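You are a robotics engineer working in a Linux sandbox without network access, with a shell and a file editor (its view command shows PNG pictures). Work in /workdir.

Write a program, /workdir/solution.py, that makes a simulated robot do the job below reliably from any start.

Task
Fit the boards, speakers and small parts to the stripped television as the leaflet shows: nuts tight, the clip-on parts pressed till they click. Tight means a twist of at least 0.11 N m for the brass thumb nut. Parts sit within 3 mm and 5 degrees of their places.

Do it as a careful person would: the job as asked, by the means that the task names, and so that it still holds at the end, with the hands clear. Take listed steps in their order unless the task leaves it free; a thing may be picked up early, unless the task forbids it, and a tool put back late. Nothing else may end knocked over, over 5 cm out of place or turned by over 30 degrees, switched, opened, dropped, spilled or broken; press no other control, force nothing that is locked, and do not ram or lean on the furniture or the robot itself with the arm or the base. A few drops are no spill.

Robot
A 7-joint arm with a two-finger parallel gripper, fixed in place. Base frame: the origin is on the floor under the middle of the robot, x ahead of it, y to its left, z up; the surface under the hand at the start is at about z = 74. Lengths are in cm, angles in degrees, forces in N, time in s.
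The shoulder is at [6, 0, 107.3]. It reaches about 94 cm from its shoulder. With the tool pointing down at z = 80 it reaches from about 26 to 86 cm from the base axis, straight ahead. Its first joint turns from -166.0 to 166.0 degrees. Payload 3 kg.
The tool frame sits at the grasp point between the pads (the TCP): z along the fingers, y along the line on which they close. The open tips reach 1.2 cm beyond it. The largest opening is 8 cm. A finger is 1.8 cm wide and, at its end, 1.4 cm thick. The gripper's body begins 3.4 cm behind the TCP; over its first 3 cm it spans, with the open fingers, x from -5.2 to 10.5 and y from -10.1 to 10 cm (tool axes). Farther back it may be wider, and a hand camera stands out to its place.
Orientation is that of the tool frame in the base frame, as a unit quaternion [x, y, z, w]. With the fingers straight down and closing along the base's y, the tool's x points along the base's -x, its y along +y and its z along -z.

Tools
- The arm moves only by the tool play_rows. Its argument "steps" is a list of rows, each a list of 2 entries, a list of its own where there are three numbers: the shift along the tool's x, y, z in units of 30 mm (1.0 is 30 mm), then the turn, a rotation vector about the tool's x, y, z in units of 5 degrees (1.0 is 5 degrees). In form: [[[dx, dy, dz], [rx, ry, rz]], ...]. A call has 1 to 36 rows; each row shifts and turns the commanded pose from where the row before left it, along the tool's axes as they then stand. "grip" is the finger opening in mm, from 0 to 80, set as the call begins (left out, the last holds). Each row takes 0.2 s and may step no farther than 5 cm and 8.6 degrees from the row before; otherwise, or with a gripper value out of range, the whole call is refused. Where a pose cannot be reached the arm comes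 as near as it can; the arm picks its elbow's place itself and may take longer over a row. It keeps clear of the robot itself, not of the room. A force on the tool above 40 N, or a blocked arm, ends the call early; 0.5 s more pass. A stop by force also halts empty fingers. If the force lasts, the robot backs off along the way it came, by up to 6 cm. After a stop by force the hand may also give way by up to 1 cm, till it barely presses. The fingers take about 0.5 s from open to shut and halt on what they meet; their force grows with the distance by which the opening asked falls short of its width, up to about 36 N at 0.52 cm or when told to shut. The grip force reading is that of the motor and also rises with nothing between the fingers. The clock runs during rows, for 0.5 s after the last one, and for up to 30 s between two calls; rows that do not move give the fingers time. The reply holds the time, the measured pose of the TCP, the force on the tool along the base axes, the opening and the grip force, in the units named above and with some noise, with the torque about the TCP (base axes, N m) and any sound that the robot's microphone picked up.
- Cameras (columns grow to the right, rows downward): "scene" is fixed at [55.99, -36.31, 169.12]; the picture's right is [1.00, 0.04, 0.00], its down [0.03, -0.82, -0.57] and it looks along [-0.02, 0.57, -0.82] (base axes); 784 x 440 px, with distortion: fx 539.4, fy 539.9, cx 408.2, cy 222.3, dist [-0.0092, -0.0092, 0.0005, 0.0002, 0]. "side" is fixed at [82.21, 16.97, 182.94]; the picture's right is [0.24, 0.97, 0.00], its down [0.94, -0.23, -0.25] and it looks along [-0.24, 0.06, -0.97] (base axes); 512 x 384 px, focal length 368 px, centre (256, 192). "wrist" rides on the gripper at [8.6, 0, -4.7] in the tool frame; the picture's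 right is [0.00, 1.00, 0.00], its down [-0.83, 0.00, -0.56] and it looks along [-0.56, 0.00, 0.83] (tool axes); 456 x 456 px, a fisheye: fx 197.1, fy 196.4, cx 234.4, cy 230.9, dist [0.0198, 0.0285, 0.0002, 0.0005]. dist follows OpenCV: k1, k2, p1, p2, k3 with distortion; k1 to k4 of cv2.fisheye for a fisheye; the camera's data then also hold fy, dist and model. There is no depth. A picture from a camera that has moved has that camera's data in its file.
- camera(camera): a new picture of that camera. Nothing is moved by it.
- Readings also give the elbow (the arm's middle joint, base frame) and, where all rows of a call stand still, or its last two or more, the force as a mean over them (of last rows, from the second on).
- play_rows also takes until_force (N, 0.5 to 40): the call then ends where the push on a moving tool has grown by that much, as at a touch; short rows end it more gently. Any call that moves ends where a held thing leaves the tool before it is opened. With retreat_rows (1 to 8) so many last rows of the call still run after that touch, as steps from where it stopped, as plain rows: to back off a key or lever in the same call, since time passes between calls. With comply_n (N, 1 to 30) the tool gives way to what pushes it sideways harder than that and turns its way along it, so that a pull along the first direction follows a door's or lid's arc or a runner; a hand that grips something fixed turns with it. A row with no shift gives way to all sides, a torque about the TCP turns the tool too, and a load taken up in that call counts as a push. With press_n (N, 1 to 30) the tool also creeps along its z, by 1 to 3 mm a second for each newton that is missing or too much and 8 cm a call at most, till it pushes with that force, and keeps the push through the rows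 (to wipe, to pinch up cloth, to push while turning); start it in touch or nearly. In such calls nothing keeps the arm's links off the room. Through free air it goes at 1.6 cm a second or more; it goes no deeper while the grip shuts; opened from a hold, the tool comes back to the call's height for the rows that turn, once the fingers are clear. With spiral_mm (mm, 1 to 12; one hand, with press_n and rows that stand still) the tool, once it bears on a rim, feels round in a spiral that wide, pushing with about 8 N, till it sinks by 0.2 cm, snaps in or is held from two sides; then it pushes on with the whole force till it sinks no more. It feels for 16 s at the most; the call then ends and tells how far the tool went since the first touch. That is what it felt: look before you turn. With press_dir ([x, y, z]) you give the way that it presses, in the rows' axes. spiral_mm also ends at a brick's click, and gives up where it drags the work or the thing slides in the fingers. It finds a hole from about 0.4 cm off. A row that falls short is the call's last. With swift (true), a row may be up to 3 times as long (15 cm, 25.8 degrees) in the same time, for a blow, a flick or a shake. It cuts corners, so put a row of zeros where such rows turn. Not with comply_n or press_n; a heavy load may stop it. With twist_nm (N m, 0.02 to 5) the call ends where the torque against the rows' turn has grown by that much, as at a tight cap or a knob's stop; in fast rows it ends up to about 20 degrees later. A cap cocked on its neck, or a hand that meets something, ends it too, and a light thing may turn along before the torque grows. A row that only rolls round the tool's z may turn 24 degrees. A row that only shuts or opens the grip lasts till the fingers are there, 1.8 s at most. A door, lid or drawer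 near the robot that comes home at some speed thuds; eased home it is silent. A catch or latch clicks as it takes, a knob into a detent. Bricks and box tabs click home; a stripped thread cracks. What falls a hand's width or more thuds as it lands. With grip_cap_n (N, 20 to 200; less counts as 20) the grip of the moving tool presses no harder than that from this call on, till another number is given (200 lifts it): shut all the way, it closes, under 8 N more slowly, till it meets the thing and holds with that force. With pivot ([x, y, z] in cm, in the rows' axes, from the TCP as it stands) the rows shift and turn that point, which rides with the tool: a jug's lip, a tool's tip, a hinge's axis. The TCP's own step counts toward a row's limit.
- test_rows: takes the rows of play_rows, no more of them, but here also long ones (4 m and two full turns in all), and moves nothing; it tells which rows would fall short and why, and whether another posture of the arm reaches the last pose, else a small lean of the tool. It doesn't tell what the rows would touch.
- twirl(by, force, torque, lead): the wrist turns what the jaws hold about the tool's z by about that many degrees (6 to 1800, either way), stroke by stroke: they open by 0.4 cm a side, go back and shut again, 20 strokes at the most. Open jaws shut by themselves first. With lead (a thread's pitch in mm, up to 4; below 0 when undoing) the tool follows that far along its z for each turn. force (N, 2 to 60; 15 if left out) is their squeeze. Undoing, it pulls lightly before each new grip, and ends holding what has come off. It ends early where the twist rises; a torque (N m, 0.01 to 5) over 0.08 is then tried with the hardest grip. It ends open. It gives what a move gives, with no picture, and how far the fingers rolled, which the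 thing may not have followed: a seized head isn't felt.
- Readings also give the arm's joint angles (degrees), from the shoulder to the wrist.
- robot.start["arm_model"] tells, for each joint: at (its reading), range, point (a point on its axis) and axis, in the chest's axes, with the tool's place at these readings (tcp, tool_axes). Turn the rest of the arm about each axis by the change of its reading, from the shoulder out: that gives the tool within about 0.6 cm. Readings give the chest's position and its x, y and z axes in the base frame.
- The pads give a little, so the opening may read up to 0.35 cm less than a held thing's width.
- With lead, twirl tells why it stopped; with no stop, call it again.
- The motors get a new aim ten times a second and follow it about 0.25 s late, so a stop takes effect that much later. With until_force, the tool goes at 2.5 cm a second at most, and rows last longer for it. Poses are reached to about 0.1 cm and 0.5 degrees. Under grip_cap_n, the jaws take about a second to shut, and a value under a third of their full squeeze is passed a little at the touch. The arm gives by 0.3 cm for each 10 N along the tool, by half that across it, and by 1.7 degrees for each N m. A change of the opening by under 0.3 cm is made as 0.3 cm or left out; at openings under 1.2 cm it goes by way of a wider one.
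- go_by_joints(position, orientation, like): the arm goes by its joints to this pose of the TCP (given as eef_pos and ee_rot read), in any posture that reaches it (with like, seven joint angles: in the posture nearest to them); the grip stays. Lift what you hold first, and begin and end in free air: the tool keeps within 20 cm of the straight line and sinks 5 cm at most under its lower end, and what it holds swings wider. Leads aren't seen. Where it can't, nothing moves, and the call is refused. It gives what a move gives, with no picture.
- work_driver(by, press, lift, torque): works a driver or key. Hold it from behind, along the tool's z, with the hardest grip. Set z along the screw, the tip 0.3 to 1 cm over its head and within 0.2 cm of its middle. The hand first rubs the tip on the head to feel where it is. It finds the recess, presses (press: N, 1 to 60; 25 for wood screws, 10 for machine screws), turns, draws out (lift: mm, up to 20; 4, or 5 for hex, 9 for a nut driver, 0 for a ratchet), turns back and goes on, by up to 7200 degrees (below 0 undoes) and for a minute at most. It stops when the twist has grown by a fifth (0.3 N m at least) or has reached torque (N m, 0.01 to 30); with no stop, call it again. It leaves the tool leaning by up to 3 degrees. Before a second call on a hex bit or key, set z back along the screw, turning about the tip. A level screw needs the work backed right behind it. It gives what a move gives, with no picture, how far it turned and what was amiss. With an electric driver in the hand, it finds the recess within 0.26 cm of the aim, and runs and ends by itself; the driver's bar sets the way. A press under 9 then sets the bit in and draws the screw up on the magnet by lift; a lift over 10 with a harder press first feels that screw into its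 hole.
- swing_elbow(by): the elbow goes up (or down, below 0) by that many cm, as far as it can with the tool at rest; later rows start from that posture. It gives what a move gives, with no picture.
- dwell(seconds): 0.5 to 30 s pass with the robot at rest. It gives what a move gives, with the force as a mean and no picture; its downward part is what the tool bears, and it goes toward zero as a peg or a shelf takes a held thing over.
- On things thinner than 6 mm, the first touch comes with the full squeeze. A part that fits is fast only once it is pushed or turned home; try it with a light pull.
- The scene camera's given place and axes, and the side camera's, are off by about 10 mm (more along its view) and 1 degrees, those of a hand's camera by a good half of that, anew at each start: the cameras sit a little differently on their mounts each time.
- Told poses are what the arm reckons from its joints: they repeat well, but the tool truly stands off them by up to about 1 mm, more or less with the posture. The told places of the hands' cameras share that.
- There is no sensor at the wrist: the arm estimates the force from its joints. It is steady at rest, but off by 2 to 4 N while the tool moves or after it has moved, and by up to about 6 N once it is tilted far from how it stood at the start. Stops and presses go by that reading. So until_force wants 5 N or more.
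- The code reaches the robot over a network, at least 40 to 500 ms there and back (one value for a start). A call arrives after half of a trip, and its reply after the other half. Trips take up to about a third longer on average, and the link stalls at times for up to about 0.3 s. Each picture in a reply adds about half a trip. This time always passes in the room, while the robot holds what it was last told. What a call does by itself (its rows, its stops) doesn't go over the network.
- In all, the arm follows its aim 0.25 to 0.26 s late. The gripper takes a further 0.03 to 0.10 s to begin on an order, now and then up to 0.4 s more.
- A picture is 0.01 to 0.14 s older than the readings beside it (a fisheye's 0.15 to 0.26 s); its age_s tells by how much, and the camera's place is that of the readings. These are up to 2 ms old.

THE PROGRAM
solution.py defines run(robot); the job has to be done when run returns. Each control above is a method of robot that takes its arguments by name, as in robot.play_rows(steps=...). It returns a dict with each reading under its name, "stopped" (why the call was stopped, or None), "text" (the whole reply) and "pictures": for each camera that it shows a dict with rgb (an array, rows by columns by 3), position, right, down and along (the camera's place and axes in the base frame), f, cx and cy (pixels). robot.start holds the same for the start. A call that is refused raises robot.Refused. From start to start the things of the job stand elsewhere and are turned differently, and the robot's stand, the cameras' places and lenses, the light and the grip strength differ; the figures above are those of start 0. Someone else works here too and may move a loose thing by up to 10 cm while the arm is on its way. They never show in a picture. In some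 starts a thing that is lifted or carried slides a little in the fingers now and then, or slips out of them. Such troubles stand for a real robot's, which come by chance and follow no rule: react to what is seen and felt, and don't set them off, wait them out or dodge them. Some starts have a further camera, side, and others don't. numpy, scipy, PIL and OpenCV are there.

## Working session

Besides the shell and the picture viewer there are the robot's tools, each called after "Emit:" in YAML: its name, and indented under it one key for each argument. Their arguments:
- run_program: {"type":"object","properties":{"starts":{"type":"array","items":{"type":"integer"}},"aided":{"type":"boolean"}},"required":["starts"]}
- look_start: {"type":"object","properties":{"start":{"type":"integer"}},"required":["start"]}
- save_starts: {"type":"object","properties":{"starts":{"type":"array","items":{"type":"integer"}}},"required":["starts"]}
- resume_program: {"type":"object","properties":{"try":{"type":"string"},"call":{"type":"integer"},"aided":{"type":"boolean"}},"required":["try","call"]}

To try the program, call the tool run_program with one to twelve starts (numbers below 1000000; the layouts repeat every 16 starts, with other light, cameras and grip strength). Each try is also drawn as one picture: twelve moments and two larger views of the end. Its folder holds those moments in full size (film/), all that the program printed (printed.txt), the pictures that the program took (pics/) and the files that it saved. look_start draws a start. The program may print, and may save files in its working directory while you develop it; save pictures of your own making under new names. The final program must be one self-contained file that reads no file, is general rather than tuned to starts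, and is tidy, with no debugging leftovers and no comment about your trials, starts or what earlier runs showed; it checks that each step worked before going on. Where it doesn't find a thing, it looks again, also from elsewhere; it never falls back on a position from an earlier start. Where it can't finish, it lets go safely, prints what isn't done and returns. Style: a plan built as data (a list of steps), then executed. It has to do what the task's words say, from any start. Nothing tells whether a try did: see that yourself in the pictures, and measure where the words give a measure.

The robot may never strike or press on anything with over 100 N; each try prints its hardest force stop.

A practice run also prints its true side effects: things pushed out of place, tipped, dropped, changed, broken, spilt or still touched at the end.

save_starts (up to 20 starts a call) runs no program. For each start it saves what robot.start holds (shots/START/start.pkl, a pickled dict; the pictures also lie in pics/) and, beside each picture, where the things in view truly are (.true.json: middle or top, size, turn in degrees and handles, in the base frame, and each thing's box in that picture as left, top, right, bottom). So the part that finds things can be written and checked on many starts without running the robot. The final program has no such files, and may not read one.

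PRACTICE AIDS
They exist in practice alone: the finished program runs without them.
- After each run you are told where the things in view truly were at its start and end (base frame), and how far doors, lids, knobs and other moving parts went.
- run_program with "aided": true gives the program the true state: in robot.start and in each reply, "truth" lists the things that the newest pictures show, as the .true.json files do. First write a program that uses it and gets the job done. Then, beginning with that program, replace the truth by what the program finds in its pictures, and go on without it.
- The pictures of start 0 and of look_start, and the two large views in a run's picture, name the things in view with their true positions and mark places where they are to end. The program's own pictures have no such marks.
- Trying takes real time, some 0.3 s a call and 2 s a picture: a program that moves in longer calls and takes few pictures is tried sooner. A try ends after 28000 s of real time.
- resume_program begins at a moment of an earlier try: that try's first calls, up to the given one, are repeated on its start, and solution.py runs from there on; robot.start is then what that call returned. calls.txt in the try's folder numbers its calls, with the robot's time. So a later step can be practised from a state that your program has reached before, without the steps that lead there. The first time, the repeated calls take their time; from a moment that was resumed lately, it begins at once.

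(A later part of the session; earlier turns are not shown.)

View /workdir/v/s212.png

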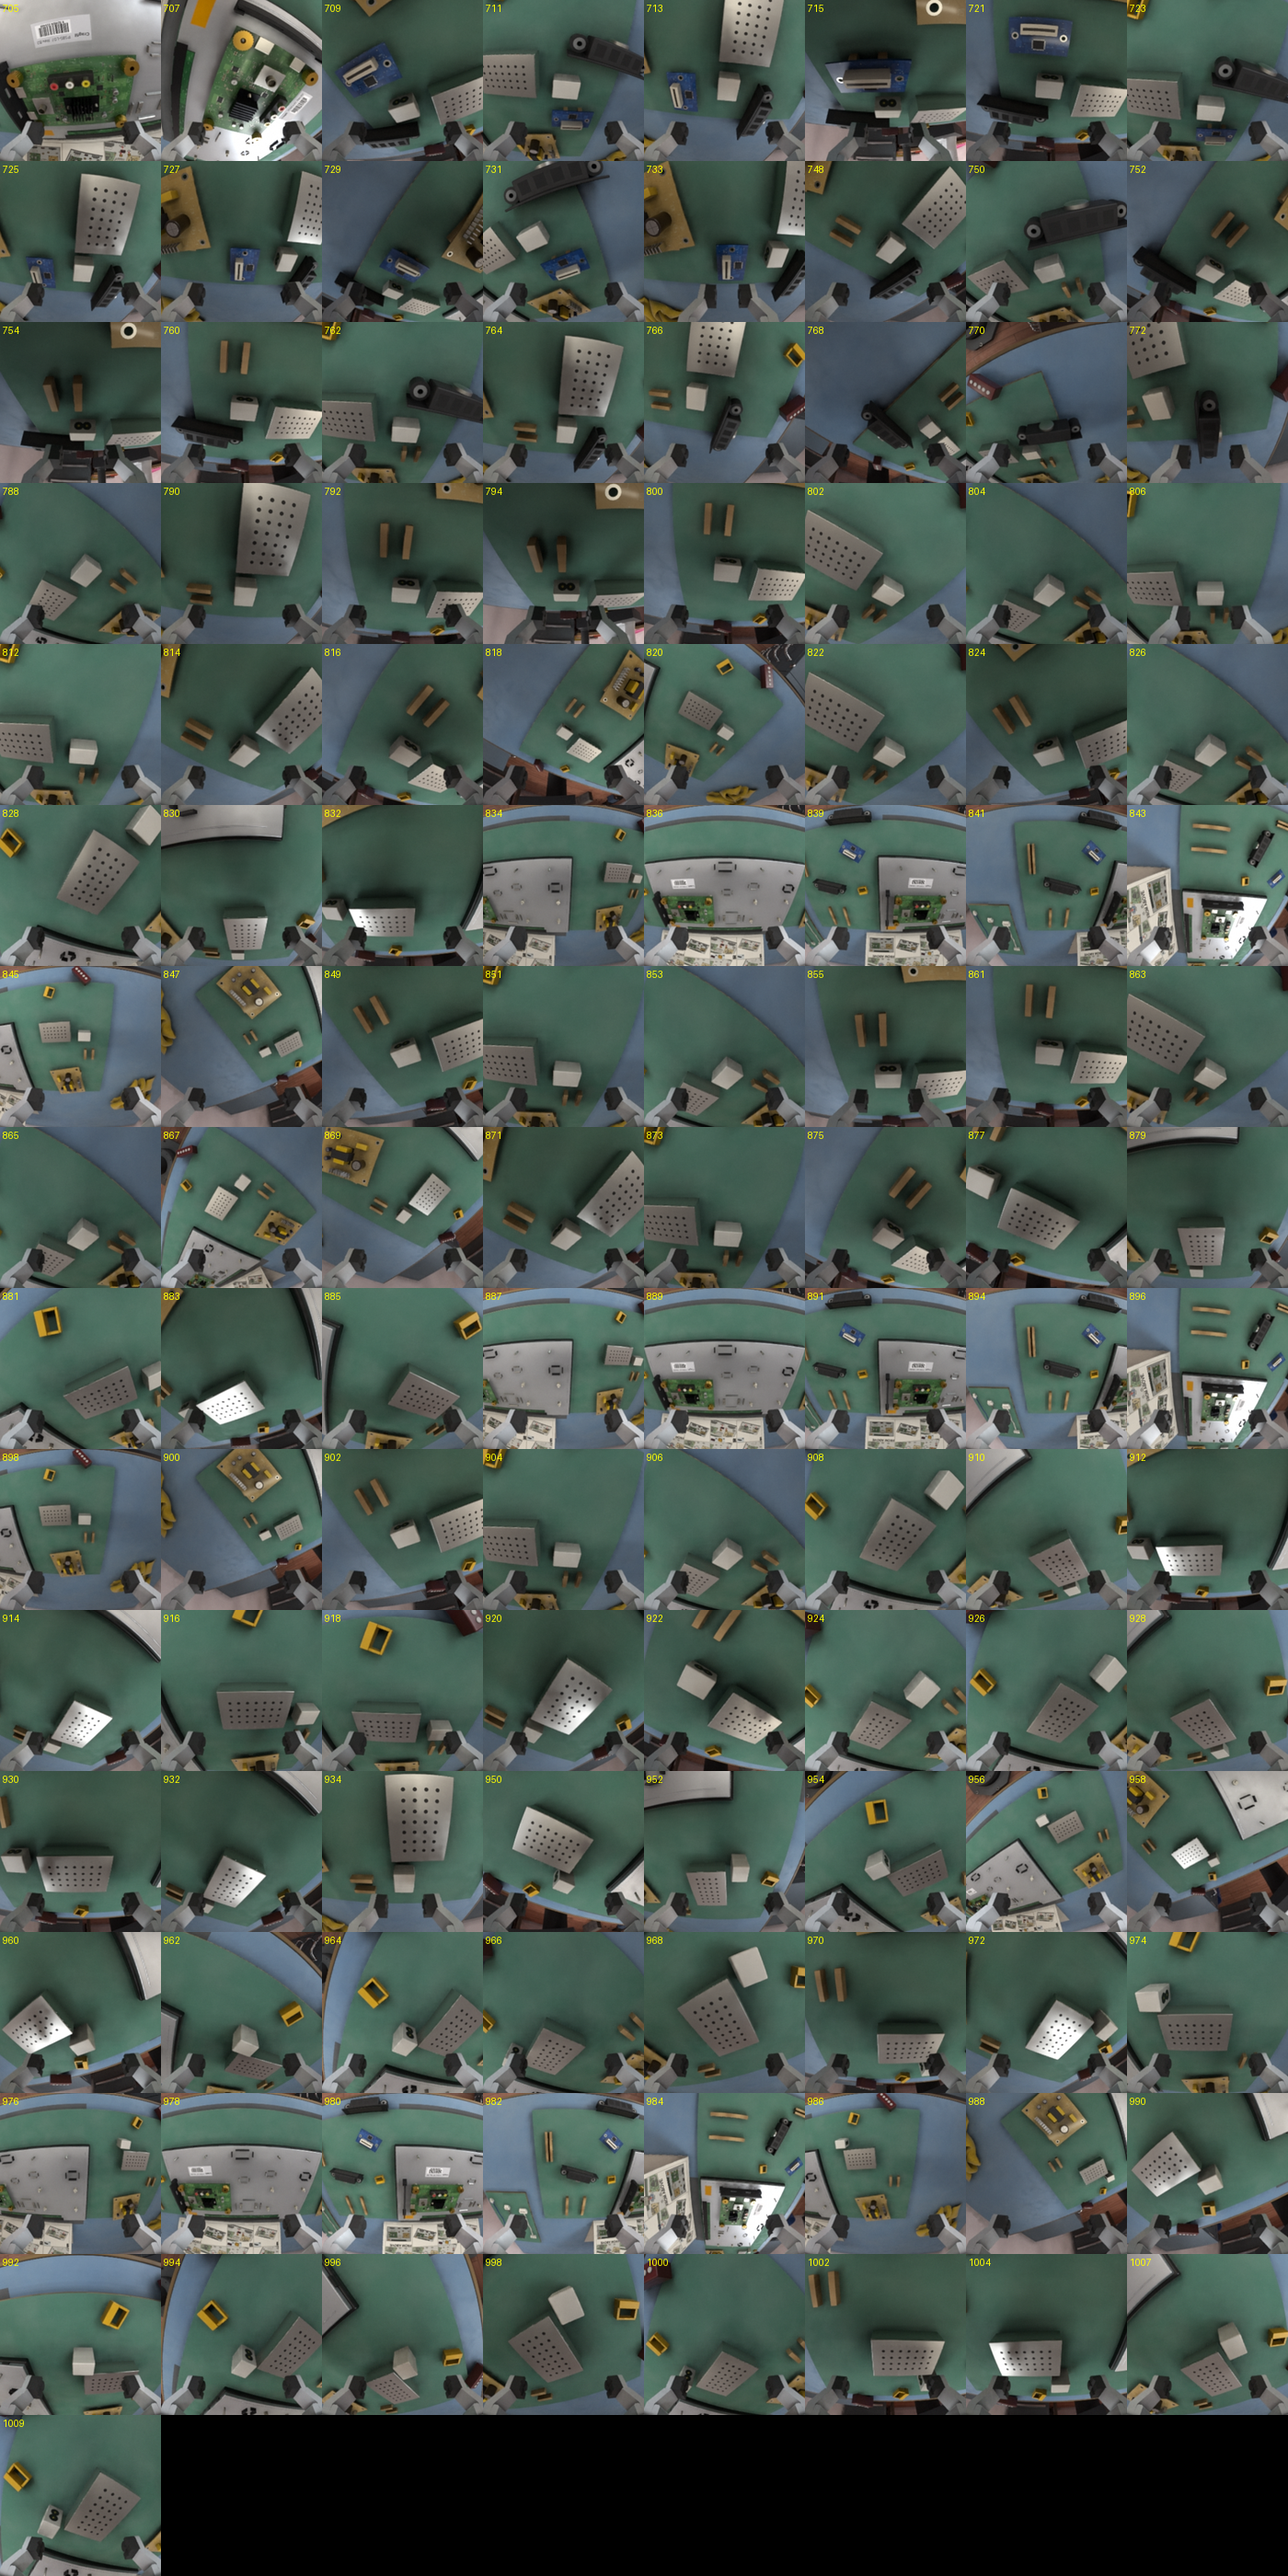

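```bash
cd /workdir; cat dev/build.py; cat dev/e15.py; cat dev/x_rec.py; cat dev/t.py; cat dev/c_en.py; cat dev/e19.py
```

```text
"build.py [extra dev files...]: modules + extras -> solution.py"
import sys,glob
files=sorted(glob.glob('/workdir/dev/m[0-9]*_*.py')); dev=len(sys.argv)>1
if dev: files+=['/workdir/dev/x_rec.py']+['/workdir/dev/'+a for a in sys.argv[1:]]
src='\n'.join(open(f).read().strip('\n')+'\n\n' for f in files).rstrip('\n')+'\n'
if not dev: src=''.join(l for l in src.splitlines(True) if not l.rstrip().endswith('#dev'))
compile(src,'solution.py','exec'); open('/workdir/solution.py','w').write(src); print(len(src.splitlines()),'lines')
import pickle, time, traceback, re
np.set_printoptions(precision=2,suppress=True,linewidth=200)
REC=None
class Recorder:
    "development only: keeps picture data and truth"
    def __init__(s,robot):
        global REC; REC=s
        s.r=robot; s.start=robot.start; s.Refused=robot.Refused; s.pics=[]; s.truth=[]; s.tag=''; s.last=robot.start; s.times={}; s.n=0; s.t0=time.time(); s.states=[]; s.S=None; s.replies=[]
    def __getattr__(s,name):
        f=getattr(s.r,name)
        def call(**kw):
            t=time.time(); s.n+=1; d=f(**kw); a=s.times.setdefault(name,[0,0]); a[0]+=1; a[1]+=time.time()-t
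            if isinstance(d,str): return d
            if 'eef_pos' in d: s.last=d; s.replies.append((s.n,name,{k:v for k,v in kw.items() if k!='steps'},len(kw.get('steps',())),d['text']))
            if name=='camera':
                p={k:v for k,v in d['pictures'][kw['camera']].items() if k!='rgb'}; s.truth=d.get('truth') or []; S=s.S
                st=S and S.world and dict(parts=[(q.kind.name,q.T,q.fitted) for q in S.world.parts],frame=S.world.chassis,held=S.held and S.world.parts.index(S.held),in_hand=S.in_hand)
                s.pics.append(dict(n=s.n,tag=s.tag,pic=p,pos=s.last['eef_pos'],rot=s.last['ee_rot'],w=s.last['gripper_width'],t=s.last['t'],truth=d.get('truth'),state=st))
            return d
        return call
    def save(s):
        S=s.S; W=S.world
        pickle.dump(dict(pics=s.pics,replies=s.replies,TV=W.frame,mount=S.arm.mount,leaf=W.fixed[2][1],parts=[(q.kind.name,q.T,q.fitted) for q in W.parts]),open('log.pkl','wb'))
class Abort(BaseException): pass
BUGS=[]
def log(*a):
    with open('dev.txt','a') as f: print(f"{REC.n:4d} {REC.last['t']:5.0f}",*a,file=f)
    if any('Traceback' in str(x) for x in a):
        BUGS.append(1)
        if len(BUGS)==3: raise Abort
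def six(D): return np.r_[D[:3,3].round(2),Rotation.from_matrix(D[:3,:3]).as_rotvec(degrees=True).round(1)]
def said(arm):
    r=arm.reply; std={'stopped','text','t','eef_pos','ee_rot','contact_force','moment','gripper_width','finger_force','joint angles','elbow','chest position','chest axes','pictures','truth'}
    return f"F{arm.force.round(0)} w{arm.opening} {r['stopped'] or ''} {({k:v for k,v in r.items() if k not in std} or '')}"
def desc(way):
    g=way.grip; A=way.start@g.G
    return f"ax{'XYZ'[g.pinch.axis.argmax()]} o{g.opening:.1f} G{g.G[:3,3].round(1)} sl{angle(g.G[:3,2],-Z):.0f} tilt{angle(A[:3,2],-Z):.0f} c{way.cost:.2f}"
def err(kind,T):
    c=apply(T,kind.solid.centre); key={'thumb nut':'nut','cable saddle':'saddle','key block':'key','socket plate':'plate'}.get(kind.name,kind.name)
    tr=[t for t in REC.truth if key in t['name']]
    if not tr: return f"t{angle(T[:3,2],Z):.0f}"
    t=min(tr,key=lambda t:np.linalg.norm(c-t['centre'])); return f"t{angle(T[:3,2],Z):.0f}/{t['tilt']} e{(c-t['centre']).round(1)}"
import sys,glob,pickle,time
src=''.join(open(f).read() for f in sorted(glob.glob('/workdir/dev/m[0-9]*_*.py')))
exec(compile(src,'/workdir/v/all.py','exec')); open('/workdir/v/all.py','w').write(src)
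from PIL import Image
np.set_printoptions(precision=3,suppress=True,linewidth=170)
def gam(I,g=.6): return (255*(np.clip(I,0,255)/255.)**g).astype(np.uint8)
def grid(I,n,fn='/workdir/v/a.png'):
    I=list(I)
    while len(I)%n: I.append(np.zeros_like(I[0]))
    Image.fromarray(np.vstack([np.hstack(I[i:i+n]) for i in range(0,len(I),n)])).save(fn)
def load(path,mount=None):
    D=pickle.load(open(path,'rb')); V=[]
    for p in D['pics']:
        v=View(p['pic'],pose(p['pos'],Rotation.from_quat(p['rot']).as_matrix()),p['w'],np.zeros(9) if mount is None else mount); v.tag=p['tag']; v.truth=p['truth']; v.t=p['t']; V.append(v)
    return D,V
def survey(s): return load(f'/workdir/runs/00{7 if s<8 else 8}_start{s}/log.pkl')
def truths(V):
    return list({(t['name'],tuple(t['centre'])):t for v in V for t in v.truth or []}.values())
def ortho(v,T,x0,x1,y0,y1,step):
    return cv2.remap(v.rgb,v.project(plane_grid(T,x0,x1,y0,y1,step)).astype(np.float32),None,cv2.INTER_CUBIC)[::-1].copy()
def load_old(path,mount=np.zeros(9)):
    V=[]
    for l in pickle.load(open(path,'rb')):
        v=View(l['pic'],pose(l['p'],l['R']),l['w'],mount); v.tag=l['tag']; V.append(v)
    return V
def rule(img,x0,y1,step,every=1):
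    "draws a cm grid on an ortho picture"
    img=img.copy(); h,w=img.shape[:2]; ov=img.copy()
    for x in np.arange(math.ceil(x0),x0+w*step,every):
        c=int(round((x-x0)/step)); ov[:,c:c+1]=(0,255,255); cv2.putText(img,f'{x:g}',(c+2,12),0,.42,(255,255,0),1)
    for y in np.arange(math.floor(y1),y1-h*step,-every):
        r=int(round((y1-y)/step))-1; ov[r:r+1]=(0,255,255); cv2.putText(img,f'{y:g}',(2,r-2),0,.42,(255,255,0),1)
    return cv2.addWeighted(img,.8,ov,.2,0)
def crop(v,P,half,n=300):
    z=unit(P-v.eye); x=np.cross(z,Z); x=unit(x) if np.linalg.norm(x)>.25 else unit(-v.T[:3,0]-z*(-v.T[:3,0]@z)); y=np.cross(z,x)
    g=np.linspace(-half,half,n); Q=P+g[None,:,None]*x+g[:,None,None]*y
    img=gam(cv2.remap(v.rgb,v.project(Q).astype(np.float32),None,cv2.INTER_CUBIC)); d=np.linalg.norm(P-v.eye)
    def to(W):
        r=W-v.eye; k=d/(r@z); return np.stack([(r@x)*k,(r@y)*k],-1)/half*(n-1)/2+(n-1)/2
    return img,to
def overlay(v,solid,T,P=None,half=None,n=300,others=(),col=(255,0,255)):
    P=apply(T,(solid.low+solid.high)/2) if P is None else P
    half=half or np.linalg.norm(solid.high-solid.low)/2*1.05
    img,to=crop(v,P,half,n); m=Marks(v,solid,T,list(others),2,spacing=1.5)
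    for q in to(apply(T,m.points)): cv2.circle(img,(int(q[0]*16),int(q[1]*16)),9,col,-1,cv2.LINE_AA,4)
    return img
def fit_dims(solid,items,reach=2.0,tol=.5,sig=.15):
    "items: (view,T,others). refits the ends of each piece"
    n=len(solid.pieces); H=np.zeros((n,6,6)); Ms=[]
    for v,T,o in items:
        m=Marks(v,solid,T,o,reach)
        if not len(m.points): continue
        W=apply(T,m.points); G=np.stack([((v.project(W+.001*T[:3,a])-v.project(W))*m.across).sum(1)/.001 for a in range(3)],1)
        t=(m.points-solid.mid[m.piece])/solid.half[m.piece]
        Ms.append((m.piece,np.hstack([G,G*t]),m.errors(T),m.weight))
    pc,J,e,w=(np.concatenate(a) for a in zip(*Ms)); out=[]
    for k,p in enumerate(solid.pieces):
        s=pc==k; B=np.eye(6)
        if p[2]>=0:
            a,b=[i+3 for i in range(3) if i!=p[2]]; B[b,a]=1; B=np.delete(B,b,1)
        Jk=J[s]@B; x=np.zeros(B.shape[1])
        for _ in range(8):
            r=e[s]+Jk@x; ww=w[s]/(1+(r/tol)**2)**2
            x=x-np.linalg.solve(Jk.T@(Jk*ww[:,None])+np.eye(len(x))/sig**2,Jk.T@(ww*r)+x/sig**2)
        x=B@x; mid=solid.mid[k]+x[:3]; half=np.maximum(solid.half[k]+x[3:],.005)
        out.append((p[0],np.array([mid-half,mid+half]),p[2]))
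    return Solid(out)
def dump(solid):
    for k,p in enumerate(solid.pieces):
        m,h=solid.mid[k],solid.half[k]
        print(f"{k:2d} {p[0]:8s}{'BOX' if p[2]<0 else 'cyl'} c({m[0]:.2f},{m[1]:.2f}) s({2*h[0]:.2f},{2*h[1]:.2f}) z({m[2]-h[2]:.2f},{m[2]+h[2]:.2f})")
def calib_dev(V,solid,T,mount,reaches=(10,6,3,2),intr=1):
    sp=np.array([.6,.6,.6,.012,.012,.012,.004*intr+1e-6,1.5*intr+1e-4,1.5*intr+1e-4, 2,2,.5,.002,.002,.05]); x=np.r_[mount,np.zeros(6)]
    for reach in reaches:
        for v in V: v.correct(x[:9])
        M=[Marks(v,solid,T@twist(x[9:]),[],reach,spacing=3) for v in V]
        def err(x):
            for v in V: v.correct(x[:9])
            Tx=T@twist(x[9:]); return np.concatenate([m.errors(Tx) for m in M])
        w=np.concatenate([m.weight for m in M]); x,cov=adjust(err,w,x,sp,reach/3)
    e=err(x); return x[:9],T@twist(x[9:]),np.median(abs(e[w>.5]))
def joint_fit(make,P,sets,reach,tol,sig=.15,msig=None,psig=None,spacing=2.5,verbose=False):
    """make(P)->Solid; P dict of shape numbers; sets: dicts V,T,mount[,x0,others,z]. One linearisation."""
    names=list(P); S=make(P); n=len(names)
    dS=[]
    for k in names:
        S2=make({**P,k:P[k]+.01}); dS.append(np.hstack([S2.mid-S.mid,S2.half-S.half])/.01)
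    dS=np.array(dS).reshape(n,len(S.mid),6)
    msig=np.array([.6,.6,.6,.012,.012,.012,.004,1.5,1.5]) if msig is None else np.array(msig)
    psig=np.array([2,2,.5,.002,.002,.05]) if psig is None else np.array(psig)
    N=n+15*len(sets); Js=[];es=[];ws=[]
    for i,q in enumerate(sets):
        T=q['T']
        for v in q['V']:
            v.correct(q['mount']); m=Marks(v,S,T,q.get('others',[]),reach,spacing)
            if not len(m.points): continue
            W=apply(T,m.points); p0=v.project(W); e=m.errors(T)
            G=np.stack([((v.project(W+.001*T[:3,a])-p0)*m.across).sum(1)/.001 for a in range(3)],1)
            t=(m.points-S.mid[m.piece])/S.half[m.piece]
            J=np.zeros((len(e),n+15)); J[:,:n]=np.einsum('ik,nik->in',np.hstack([G,G*t]),dS[:,m.piece])
            J[:,n:n+3]=G; J[:,n+3:n+6]=np.cross(m.points,G)
            for a in range(9):
                d=np.eye(9)[a]*1e-4; v.correct(q['mount']+d); J[:,n+6+a]=(m.errors(T)-e)/1e-4
            v.correct(q['mount']); Js.append((i,J,e,m.weight))
    sp=np.concatenate([[sig.get(k,sig['*']) if isinstance(sig,dict) else sig for k in names]]+[np.r_[q.get('psig',psig),msig] for q in sets])
    x0=np.concatenate([np.zeros(n)]+[np.r_[np.zeros(6),q['mount'] if msig[0]>.01 else np.zeros(9)] for q in sets]); x=np.zeros(N)
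    for _ in range(7):
        H=np.diag(1/sp**2); g=(x+x0)/sp**2; R=[]
        for i,J,e,w in Js:
            ix=np.r_[:n,n+15*i:n+15*i+15]; r=e+J@x[ix]; ww=w/(1+(r/tol)**2)**2; R.append(r[w>.5])
            H[np.ix_(ix,ix)]+=J.T@(J*ww[:,None]); g[ix]+=J.T@(ww*r)
        x=x-np.linalg.solve(H,g)
    sd=np.sqrt(np.diag(np.linalg.inv(H)))
    for i,q in enumerate(sets):
        y=x[n+15*i:n+15*i+15]; q['T']=q['T']@twist(y[:6]); q['mount']=q['mount']+y[6:]
        for v in q['V']: v.correct(q['mount'])
    P={k:P[k]+x[j] for j,k in enumerate(names)}
    if verbose: print('med',round(np.median(abs(np.concatenate(R))),3),' '.join(f'{k}={P[k]:.2f}'+('?' if sd[j]>.03 else '') for j,k in enumerate(names)))
    return P
def close0():
    P,Q=pickle.load(open('/workdir/v/tv2.pkl','rb')); return load_old('/workdir/runs/006_start0/log.pkl',Q[0][1]),Q[0][0]@pose((0,.26,0)),Q[0][1]
def seeing(V,P,n=4,rmax=205):
    return sorted([v for v in V if np.linalg.norm(v.project(P)-v.c)<rmax and v.project(P)[1]<330],key=lambda v:np.linalg.norm(v.eye-P))[:n]
def calibrated(s):
    TV,mount=pickle.load(open('/workdir/v/cal16.pkl','rb'))[s]; D,V=survey(s)
    for v in V: v.correct(mount)
    return TV,V
KN={'nylon spacer':SPACER,'brass thumb nut':NUT,'green main board':MAIN_BOARD,'blue timing board':TIMING_BOARD,'black heat sink':HEAT_SINK,'brown supply board':SUPPLY_BOARD,'tin shield':SHIELD,'small speaker':SPEAKER,'white mains inlet':INLET}
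def kind_of(name): return KN.get(name) or (SADDLE if 'saddle' in name else KEY_BLOCK if 'key' in name else SOCKET_PLATE if 'plate' in name else None)
def colour_stats(items,fn=None):
    "items: (view,scene)"
    C={}
    for v,scene in items:
        e=Evidence(v,scene,SPACER); px=np.stack(np.meshgrid(np.arange(0,456,2),np.arange(0,456,2)),-1)
        d,s,n,th=cast_scene([(hand_in_view(v.opening),v.tool)]+scene,v.eye,v.rays(px.reshape(-1,2)+0.)); s=s.reshape(228,228); th=th.reshape(228,228); up=n[:,2].reshape(228,228)>.6
        ok=(cv2.erode(s.astype(np.float32),np.ones((3,3)))==cv2.dilate(s.astype(np.float32),np.ones((3,3))))&in_picture(v,px)&(d.reshape(228,228)<32)&(th>0)
        for k in np.unique(s[ok]):
            for t in np.unique(th[ok&(s==k)]):
                nm=next((q.name for q in ALLK if q.solid is scene[t-1][0]),'static')
                for u in (0,1):
                    c=e.colours[::2,::2][ok&(s==k)&(up==u)&(th==t)]
                    if len(c): C.setdefault((STUFFS[k],nm,u),[]).append(c[np.random.permutation(len(c))[:300]])
    for k in sorted(C):
        c=np.concatenate(C[k])
        if len(c)<40: continue
        m=np.median(c,0); o=c-m; b=o.mean(1); h=np.sqrt(((o-b[:,None])**2).sum(1))
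        print(f'{k[0]:9s}{k[1]:14s}{"up" if k[2] else "side":5s}',len(c),(np.exp(m)-10).round(0),'b 5/95 %.2f %.2f  h50 %.3f h90 %.3f'%(*np.percentile(b,[5,95]),*np.percentile(h,[50,90])))
ALLK=[MAIN_BOARD,SUPPLY_BOARD,TIMING_BOARD,SHIELD,SPEAKER,SOCKET_PLATE,HEAT_SINK,KEY_BLOCK,INLET,SADDLE,NUT,SPACER]
COUNT={SPEAKER:2,SADDLE:2,NUT:4,SPACER:4}
K={k.name:k for k in ALLK}
def inspected(path):
    D=pickle.load(open(path+'/log.pkl','rb')); D,V=load(path+'/log.pkl',D['mount']); W=World(D['TV']); W.fixed.append((LEAFLET.solid,D['leaf']))
    W.parts=[Part(K[n],T) for n,T in D['parts']]
    return W,V
def truth_of(V,kind,P):
    tr=[t for v in V[::-1] for t in v.truth or [] if kind_of(t['name']) is kind]
    return min(tr,key=lambda t:np.linalg.norm(np.array(t['centre'])-P)) if tr else None
def log(*a): pass
def err(*a): return ''
def six(D): return np.r_[D[:3,3].round(2),Rotation.from_matrix(D[:3,:3]).as_rotvec(degrees=True).round(1)]
class Run:
    "a recorded try: R.view(n) is the picture of call n, R.world(n) the program's world then"
    def __init__(s,name):
        s.path='/workdir/runs/'+name; s.D=pickle.load(open(s.path+'/log.pkl','rb')); s.P={p['n']:p for p in s.D['pics'] if p['pic']['f']<300}
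        s.files=dict(zip(s.P,sorted(glob.glob(s.path+'/pics/*_wrist.png'),key=lambda f:int(f.split('/')[-1].split('_')[0]))[1:]))
    def view(s,n):
        n=max(k for k in s.P if k<=n); p=s.P[n]
        v=View(dict(p['pic'],rgb=np.array(Image.open(s.files[n]).convert('RGB'))),pose(p['pos'],Rotation.from_quat(p['rot']).as_matrix()),p['w'],s.D['mount']); v.truth=p['truth']; v.tag=p['tag']; v.state=p['state']; v.n=n; return v
    def world(s,n):
        st=s.P[max(k for k in s.P if k<=n)]['state']; W=World(st.get('frame',s.D['TV'])); W.fixed.append((LEAFLET.solid,s.D['leaf']))
        for name,T,f in st['parts']: W.parts.append(Part(K[name],T)); W.parts[-1].fitted=f
        return W
    def text(s,n): return [r for r in s.D['replies'] if r[0]==n][0]
def first_views(name,count=11):
    "the calibration views of a try, its mount and its chassis"
    path='/workdir/runs/'+name; D=pickle.load(open(path+'/log.pkl','rb'))
    if 'n' in D['pics'][0]: R=Run(name); V=[R.view(n) for n in sorted(R.P)[:count+2]]
    else: V=load(path+'/log.pkl',D['mount'])[1][:count+2]
    return V,D['mount'],D['TV']
exec(open('/workdir/dev/t.py').read())
import os
from multiprocessing import Pool
for k in ALLK: k.aspects
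def one(name):
    R=Run(name); ns=sorted(R.P); F=R.D['TV']
    first=min(n for n in ns if R.P[n]['state'] and R.P[n]['state']['parts'])
    pre=[n for n in ns if n<first]; cal=[n for n in pre if R.P[n]['state']]
    V=[R.view(n) for n in cal[:4]+pre[-4:]]
    W=World(F); W.fixed.append((LEAFLET.solid,R.D['leaf']))
    tr={}
    for n in ns:
        if R.P[n]['tag']=='': 
            for t in R.P[n]['truth'] or []: tr[(t['name'],tuple(np.round(t['centre'])))]=t
    late={(t['name'],tuple(np.round(t['centre']))):t for n in ns for t in R.P[n]['truth'] or [] if 'saddle' in t['name'] or 'key' in t['name'] or 'plate' in t['name']}
    tr=list(tr.values())+list(late.values()); out=[]
    for kind in sorted(ALLK,key=lambda k:-k.solid.bulk):
        n=COUNT.get(kind,1); ev=[Evidence(v,W.scene(),kind) for v in V]
        S=[(W.sighting(kind,ev,s,kind.rests),x) for s,x in W.likely_spots(kind,ev,n+6)]
        mine=[np.array(t['centre']) for t in tr if kind_of(t['name']) is kind]; found=[]; txt=''
        for g,x in sorted(S,key=lambda p:p[1]-p[0].share):
            if all(np.linalg.norm(g.centre-o.centre)>.8*kind.solid.radius for o in found) and W.vacant(kind,g.centre) and len(found)<n+1:
                found.append(g); ok=mine and min(np.linalg.norm(g.centre-c) for c in mine)<1.5
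                if len(found)<=n:
                    W.parts.append(Part(kind,g.T))
                    if (mine and not ok) or x>.02 or apply(inverse(F),g.centre)[0]<-49: txt+=f' [{"ok" if ok else "?" if not mine else "BAD"} {g.share:.2f}-{x:.2f} @%.0f,%.0f]'%tuple(apply(inverse(F),g.centre)[:2])
        if len(found)<n: txt+=' FEW'
        if txt: out.append(kind.name+txt)
    print(name,len(V),'; '.join(out),flush=True)
if __name__=='__main__':
    with Pool(2) as p: p.map(one,[d.split('/')[-1] for a in sys.argv[1:] for d in sorted(glob.glob('/workdir/runs/'+a)) if os.path.exists(d+'/log.pkl')],1)
def run(robot):
    R=Recorder(robot); S=R.S=Fitter(R); arm=S.arm
    V=S.get_bearings()+S.survey(); S.enter([s.kind for s in PLAN],V); W=S.world; R.tag=11; log("==",11)
    try:
        S.carry_out(PLAN[11]); log('DONE')
    except Exception: log(traceback.format_exc())
    R.save()
```

```bash
cd /workdir; sed -n 541,853p solution.py
```

```text
# ---------------------------------------------------------------- fitting models to edges

def in_picture(view, pixels):
    return (np.linalg.norm(pixels - view.c, axis=-1) < 226) & (abs(pixels - 227.5) < 222).all(-1)


class Marks:
    """Where the edges of a posed solid are found in one view, within `reach` pixels of the model's."""

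    def __init__(self, view, solid, T, others, reach, spacing=2.5):
        self.view = view
        eye = apply(inverse(T), view.eye)
        distance = max(solid.distance(eye[None])[0], 4) + 1
        points, ways = solid.edges(eye, spacing * distance / view.f[0])
        world = apply(T, points)
        pixels = view.project(world)
        along = view.project(world + 0.01 * ways @ T[:3, :3].T) - pixels
        span = np.linalg.norm(world - view.eye, axis=1)
        keep = in_picture(view, pixels) & (np.linalg.norm(along, axis=1) > 0.003 * view.f[0] / span)
        points, pixels, along, span = (a[keep] for a in (points, pixels, unit(along), span))
        across = along[:, ::-1] * (1, -1)
        scene = [(solid, T), (hand_in_view(view.opening), view.tool)] + others
        offsets = np.array([-2.6, -0.8, -0.03, 0.03, 0.8, 2.6])[:, None, None]
        met = cast_scene(scene, view.eye, view.rays(pixels + across * offsets).reshape(-1, 3))
        depth, stuff, normal, thing = (a.reshape(6, len(pixels), *a.shape[1:]) for a in met)
        stuff = np.where(stuff < 0, UNKNOWN, stuff)
        keep = (abs(depth[2:4] - span) < 0.012 * span).any(0) & (depth[2:4].min(0) > 0.988 * span) & (thing != 1).all(0)
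        crease = ((normal[1] * normal[4]).sum(1) < 0.5) & (stuff == stuff[0]).all(0) & (thing == 0).all(0)
        keep &= (stuff[1] != stuff[4]) | (thing[1] != thing[4]) | crease
        self.points, pixels, along, self.across = (a[keep] for a in (points, pixels, along, across))
        self.search(pixels, along, stuff[1, keep], stuff[4, keep], reach)

    def search(self, pixels, along, before, after, reach):
        steps = np.arange(-reach - 1, reach + 1.01, 0.5)
        spots = pixels[:, None] + self.across[:, None] * steps[:, None]
        image = self.view.rgb.astype(np.float32)
        colour = sum(sample(image, spots + along[:, None] * s) for s in (-1, 0, 1)) / 3
        slope = (colour[:, 2:] - colour[:, :-2]) / (colour.mean((1, 2), keepdims=True) * 0.6 + 30)
        expected = np.log(COLOURS[after] / COLOURS[before])
        known = (np.linalg.norm(expected, axis=1) > 0.5) & PLAIN[before] & PLAIN[after]
        signed = (slope * unit(COLOURS[after] - COLOURS[before])[:, None]).sum(-1)
        strength = np.where(known[:, None], np.maximum(signed, 0), np.linalg.norm(slope, axis=-1))
        left, middle, right = strength[:, :-2], strength[:, 1:-1], strength[:, 2:]
        offsets = steps[2:-2]
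        merit = (middle >= left) * (middle > right) * np.sqrt(middle) * np.exp(-0.6 * (offsets / reach) ** 2)
        best = np.arange(len(pixels)), merit.argmax(1)
        peak = np.where(merit[best] > 0, middle[best], 0)
        fine = (left[best] - right[best]) / np.minimum(left[best] + right[best] - 2 * middle[best], -1e-6) / 4
        self.target = (pixels * self.across).sum(1) + (offsets[best[1]] + np.clip(fine, -0.25, 0.25))
        self.weight = np.clip((peak - 0.04) / 0.2, 0, 1) * np.where(known, 1, 0.6)

    def errors(self, T):
        return (self.view.project(apply(T, self.points)) * self.across).sum(1) - self.target


def adjust(errors, weights, x, spread, tolerance):
    """Robust least squares for x, held toward zero by `spread`."""
    e = errors(x)
    J = np.stack([(errors(x + d) - e) / d.sum() for d in np.diag(spread * 1e-3)], 1) * spread
    start = x = x / spread
    for _ in range(8):
        now = e + J @ (x - start)
        w = 4 * weights / (1 + (now / tolerance) ** 2) ** 2
        H = J.T @ (J * w[:, None]) + np.eye(len(x))
        x = x - np.linalg.solve(H, J.T @ (w * now) + x)
    return x * spread


class Fit:
    """A pose fitted to edges: how many edge points were sought, and how many were found in their places.

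    `share` counts each edge by its strength, `trace` counts faint ones in full.
    """

    def __init__(self, T, weights, errors):
        hits = np.exp(-(errors / 0.8) ** 2)
        self.T, self.found, self.sought = T, weights @ hits, len(weights) + 10
        self.share, self.trace = self.found / self.sought, np.minimum(4 * weights, 1) @ hits / self.sought


def fit(views, solid, T, others, spread, reaches=(4, 2, 2), about=None):
    """Refine a pose by the edges in some views.

    `spread` says how far it may shift along and turn about (degrees) the axes of `about`, by default its middle.
    """
    spread = np.concatenate([spread[:3], np.radians(spread[3:])])
    about, x = T @ pose(solid.centre) if about is None else about, np.zeros(6)

    def posed(x):
        return about @ twist(x) @ inverse(about) @ T

    def errors(x):
        return np.concatenate([m.errors(posed(x)) for m in marks])

    for reach in reaches:
        marks = [Marks(view, solid, posed(x), others, reach) for view in views]
        weights = np.concatenate([m.weight for m in marks])
        x = adjust(errors, weights, x, spread, reach / 3.3)
    return Fit(posed(x), weights, errors(x))


# ---------------------------------------------------------------- the chassis and the bench

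BOTH = (-1, 1)


def corners(x, y, dx, dy):
    return [(x + a * dx, y + b * dy) for b in (1, -1) for a in BOTH]


def pocket(stuff, x, y, length, width, height, walled=0.67, wall=0.25):
    """Four low walls with open corners round a place for a part of the given size."""
    length, width = length + 0.08, width + 0.08
    return ([block(stuff, x, y + s * (width + wall) / 2, length * walled, wall, (0, height)) for s in BOTH]
            + [block(stuff, x + s * (length + wall) / 2, y, wall, width * walled, (0, height)) for s in BOTH])


STUDS = corners(10, 1.4, 6, 4)
CHASSIS = Solid(
    [block("steel", 0, -0.03, 41.2, 24.66, (-0.3, 0)), block("black", 0, -0.03, 41.4, 24.7, (-1.6, -0.3)),
     block("orange", 17.22, 10.33, 3.35, 1.73, (-0.1, 0.02)), block("label", 10.5, -6.4, 6.2, 2.7, (-0.1, 0.02)),
     box("green", (-12.63, 12.63), (9.74, 10.9), (-0.1, 0.03)),
     box("charcoal", (-13.3, 13.3), (10.9, 13.5), (-0.1, 0.05))]
    + pocket("black", 0, -10.6, 4.2, 1.6, 0.65) + pocket("black", -17, -5.5, 2.8, 1.8, 0.65)
    + pocket("metal", -7, -5.8, 2.2, 1.2, 0.4) + pocket("metal", -0.5, -4, 2.2, 1.2, 0.4)
    + pocket("metal", -2, 5.2, 7, 4.8, 0.5, walled=0.52)
    + [block("metal", -2 + s * 2.2, 5.2, 0.8, 2.4, (0, 0.4)) for s in BOTH]
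    + [post("metal", -2 + s * 2.2, 5.2, 0.26, (0.4, 0.9)) for s in BOTH]
    + [post("metal", x, y, 0.36, (0, 1.9)) for x, y in STUDS]
    + [post("metal", 12 * a + 3.85 * b, -10.4, 0.36, (0, 1.65)) for a in BOTH for b in BOTH]
    + [post("white", x, y, d, zs) for x, y in corners(-12.8, 2.2, 4.8, 3.6)
       for d, zs in ((0.9, (0, 0.92)), (0.3, (0.92, 1.65)))]
    + [block("black", 18.6, 1.4 + s * 5.68, 0.97, 0.28, (0, 1.73)) for s in BOTH]
    + [block("black", x, y, 0.23, 0.92, (0, 1.73)) for x, y in corners(18.6, 1.4, 0.37, 5.36)])


TABLE_TOP, MAT_TOP = -2.43, -1.63
BENCH = Solid(
    [box("table", (-85, 67), (-24.15, 50), (-5, TABLE_TOP)), box("wood", (-85, 67), (-24.6, -24.15), (-5, TABLE_TOP)),
     block("grey", 0, -21.2, 40, 1.2, (-2.5, TABLE_TOP + 0.01))]
    + [block(stuff, *outline, zs) for outline in ((0, -3.6, 90, 34), (58.4, 19, 17.2, 34.6))
       for stuff, zs in (("mat", (MAT_TOP - 0.05, MAT_TOP)), ("wood", (TABLE_TOP, MAT_TOP - 0.05)))]
    + [block("wood", x, 6.6, 0.8, 7.8, (MAT_TOP, MAT_TOP + 1)) for x in (-37.6, -32.4, 31.9, 37.1)]
    + [block("wood", x, -3.4, 0.6, 3, (MAT_TOP, MAT_TOP + 1)) for x in (-40.9, -39.1)]
    + [block("wood", x, -12.05, 0.5, 7, (MAT_TOP, MAT_TOP + 0.9)) for x in (41.05, 42.1)]
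    + [box("unknown", (x - 1.5, x + 1.5), (y, 34), (MAT_TOP, -0.9)) for x, y in ((52.5, 8), (58.3, 6.7), (63.8, 4))])
TRAY = 50.5, 2.5   # beyond this corner lie the leads, which stay where they are
ON_RAILS = [(x, y, MAT_TOP + 1) for x in (-35, 34.5) for y in (4.6, 6.6)]   # where a large board can lie


def spot_chassis(views):
    """Rough pose of the chassis, as a grey rectangle with green mat on three sides, and a score."""
    step, reach = 1.0, 120
    grid = plane_grid(pose(Z * 76.8), -reach, reach, -reach, reach, step)
    green, grey, seen = np.zeros((3, *grid.shape[:2]), np.float32)
    for view in views:
        pixels = view.project(grid)
        r, g, b = np.moveaxis(np.log(sample(view.rgb, pixels) + 6.0), -1, 0)
        usable, greenness = view.shows(pixels), g - (r + b) / 2
        mat = usable & (greenness > 0.13)
        warmth = r - b - (np.median((r - b)[mat]) if mat.any() else 0)
        green += mat
        grey += usable * (greenness < 0.1) * (warmth > 0.03) * (warmth < 0.4)
        seen += usable
    contrast = (green - grey) / np.maximum(seen, 1)
    best = (-1, None)
    for yaw in range(0, 360, 3):
        u, v, _ = np.moveaxis(plane_grid(pose(axes=turn(Z, -yaw)), -32, 33, -32, 33, step), -1, 0)
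        inside = (abs(u) < 20.6) & (abs(v) < 12.2) & ~((abs(u) < 14) & (abs(v) < 6))
        around = (abs(u) < 26) & (v > -18) & (v < 11) & ((abs(u) > 21.2) | (v < -12.8))
        kernel = around / around.sum() - inside / inside.sum()
        score = cv2.filter2D(contrast, -1, kernel.astype(np.float32), borderType=cv2.BORDER_CONSTANT)
        at = np.unravel_index(score.argmax(), score.shape)
        if score[at] > best[0]:
            best = (float(score[at]), pose(grid[at], turn(Z, yaw)))
    return best


def calibrate(views, frame):
    """The camera's true mount and the fit of the chassis, from views of the bare chassis; its height is known."""
    spread = np.array([0.6] * 3 + [0.012] * 3 + [0.004, 1.5, 1.5] + [2, 2, 1e-3, 1e-5, 1e-5, 0.05])
    x = np.zeros(len(spread))

    def posed(x):
        for view in views:
            view.correct(x[:9])
        return frame @ twist(x[9:])

    def errors(x):
        T = posed(x)
        return np.concatenate([m.errors(T) for m in marks])

    for reach in (20, 12, 8, 4, 2, 2):
        T = posed(x)
        marks = [Marks(view, CHASSIS, T, [], reach, spacing=3) for view in views]
        weights = np.concatenate([m.weight for m in marks])
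        x = adjust(errors, weights, x, spread, reach / 3.3)
    return x[:9], Fit(posed(x), weights, errors(x))


# ---------------------------------------------------------------- finding parts by their colours

def sphere_points(count):
    z = 1 - (2 * np.arange(count) + 1) / count
    around = np.arange(count) * math.pi * (3 - math.sqrt(5))
    return np.stack([np.sqrt(1 - z * z) * np.cos(around), np.sqrt(1 - z * z) * np.sin(around), z], 1)


SIDES = sphere_points(260).astype(np.float32)
RIM = len(STUFFS)   # marks a point just outside a part's outline


class Aspects:
    """A solid as it shows from every side: sample points within its outline and, each fourth, just outside."""

    def __init__(self, solid, count=600, size=64):
        chance = np.random.default_rng(0)
        rim = min(0.2 + 0.04 * solid.radius, 0.4)
        steps = np.linspace(-1, 1, size) * (solid.radius + rim)
        cell, tables = steps[1] - steps[0], []
        for side in SIDES:
            right = unit(np.cross(side, (0.3, 0.5, 0.8)))
            grid = steps[:, None, None] * right + steps[None, :, None] * np.cross(side, right)
            grid = grid.reshape(-1, 3) + chance.uniform(-cell / 2, cell / 2, (size * size, 3))
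            eye = side * (14 + solid.radius)
            rays = unit(grid - eye)
            depth, stuff, normal = solid.cast(eye + solid.centre, rays)
            away, nearest = distance_transform_edt((stuff < 0).reshape(size, size), return_indices=True)
            depth, away = depth.reshape(size, size)[tuple(nearest)].ravel(), away.ravel() * cell
            inside, outside = np.flatnonzero(stuff >= 0), np.flatnonzero((stuff < 0) & (away < rim + cell / 2))
            picks = np.resize(chance.permutation(inside), count)
            picks[3::4] = np.resize(chance.permutation(outside), count // 4)
            areas = np.where(stuff[picks] < 0, 4 * 0.6, 4 / 3) * len(inside) * cell * cell
            tables.append((eye + rays[picks] * depth[picks, None], normal[picks], areas, stuff[picks]))
        self.points, self.normals, self.areas, stuff = (np.array(column, np.float32) for column in zip(*tables))
        self.stuff = np.where(stuff < 0, RIM, stuff).astype(int)
        self.main = np.bincount(self.stuff[self.stuff < RIM]).argmax()


def draw(view, scene):
    """Depth, stuff and whether the surface faces aside, for each pixel of a view of the hand and a scene."""
    pixels = np.stack(np.meshgrid(*[np.arange(0.5, len(view.rgb), 2)] * 2), -1)
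    view.bundle = view.bundle or Bundle(view.eye, view.rays(pixels))
    depth, stuff, flank = view.bundle.cast([(hand_in_view(view.opening), view.tool)] + scene)
    depth = np.where(in_picture(view, pixels), depth, 0).astype(np.float32)
    return [a.repeat(2, 0).repeat(2, 1) for a in (depth, stuff, flank)]


class Evidence:
    """How much better each stuff of a kind explains each pixel of a view than the known scene does."""

    def __init__(self, view, scene, kind):
        self.view, self.aspects = view, kind.aspects
        self.depth, stuff, flank = depth, _, _ = draw(view, scene)
        colours = log_colour(cv2.GaussianBlur(view.rgb, (0, 0), 0.6))
        plain = (stuff <= STUFFS.index("table")) & ~flank & (self.depth > 0)
        cast = np.median(colours[plain] - log_colour(COLOURS)[stuff[plain]], axis=0) if plain.sum() > 500 else 0
        shade = shades(colours - cast)
        known = np.maximum(looks_like(shade, stuff, flank), np.where(stuff >= STUFFS.index("paper"), 4.5, 1))
        window = 4.2 * kind.solid.radius * view.f[0] / np.quantile(depth[np.isfinite(depth) & (depth > 8)], 0.15)
        if window < 200:
            around = shades(log_colour(cv2.medianBlur(view.rgb, int(window) | 1)) - cast)
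            known = np.maximum(known, likeness(shade, around, 0.2, 0.05))
        self.gain = np.zeros((RIM + 1, 2, *stuff.shape), np.float32)
        for own, aside in itertools.product(set(kind.solid.stuff) - {UNKNOWN}, (0, 1)):
            self.gain[own, aside] = np.clip((looks_like(shade, own, aside) - known) / 5, -0.7, 1)
        self.gain[RIM] = -np.maximum(self.gain[self.aspects.main].max(0), 0)

    def weigh(self, axes, centres, count):
        """For each pose: the pixels that it explains, and the pixels that it covers."""
        view, aspects = self.view, self.aspects
        axes, towards, camera = (a.astype(np.float32) for a in (axes, view.eye - centres, view.T[:3, :3]))
        side = ((towards[:, None] @ axes)[:, 0] @ SIDES.T).argmax(1)
        q = aspects.points[side, :count] @ (axes.transpose(0, 2, 1) @ camera) - (towards @ camera)[:, None]
        x, y = (np.clip(a + 0.5, 0, len(self.depth) - 1).astype(int) for a in view.pixel(q))
        stuff, flank = aspects.stuff[side, :count], (aspects.normals[side, :count] @ axes[:, 2, :, None])[..., 0] < 0.5
        weight = aspects.areas[side, :count] * (np.sqrt((q * q).sum(-1)) < self.depth[y, x] + 0.8)
        weight = weight * np.where(np.append(MIRRORS, False)[stuff] & flank, 0.2, 1)
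        scale = view.f[0] ** 2 / (towards * towards).sum(1) / count
        return (weight * self.gain[stuff, flank * 1, y, x]).sum(1) * scale, (weight * (stuff < RIM)).sum(1) * scale


def climb(evidence, axes, centres, radius, play, keep, rounds=7):
    """Improve a crowd of poses by trial and error; gives the best, with what each explains and covers."""
    chance = np.random.default_rng(1)
    first_axes, first_centres = axes, centres

    def weigh(axes, centres, origin, count):
        explained, covered = np.sum([e.weigh(axes, centres, count) for e in evidence], 0)
        tilt = 1 - (axes[:, 2] * first_axes[origin, 2]).sum(1)
        lift = (centres[:, 2] - first_centres[origin, 2]) ** 2
        return explained - covered * (0.6 * tilt + 0.04 * lift), covered

    origin = np.arange(len(axes))
    for stage in range(rounds):
        count, share = min(60 + 80 * stage, 600), 0.62 ** stage
        merit, covered = weigh(axes, centres, origin, count)
        best = np.argsort(-merit)[:max(keep, int(len(merit) * 0.55))] if stage else np.arange(len(merit))
        axes, centres, origin, merit, covered = (a[best] for a in (axes, centres, origin, merit, covered))
        for _ in range(8 + stage):
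            free = chance.random((len(axes), 6)) < 0.5
            move = chance.normal(size=free.shape) * free * share
            shift = move[:, :3] * (play, play, min(play, 0.35))
            spin = Rotation.from_rotvec(move[:, 3:] * (0.2, 0.2, 0.22) * min(1, 4 / radius) ** 0.5).as_matrix()
            tried, covers = weigh(spin @ axes, centres + shift, origin, count)
            better = tried > merit
            axes = np.where(better[:, None, None], spin @ axes, axes)
            centres = centres + shift * better[:, None]
            merit, covered = np.where(better, tried, merit), np.where(better, covers, covered)
    best = np.argsort(-merit)
    return axes[best], centres[best], merit[best], covered[best]
```

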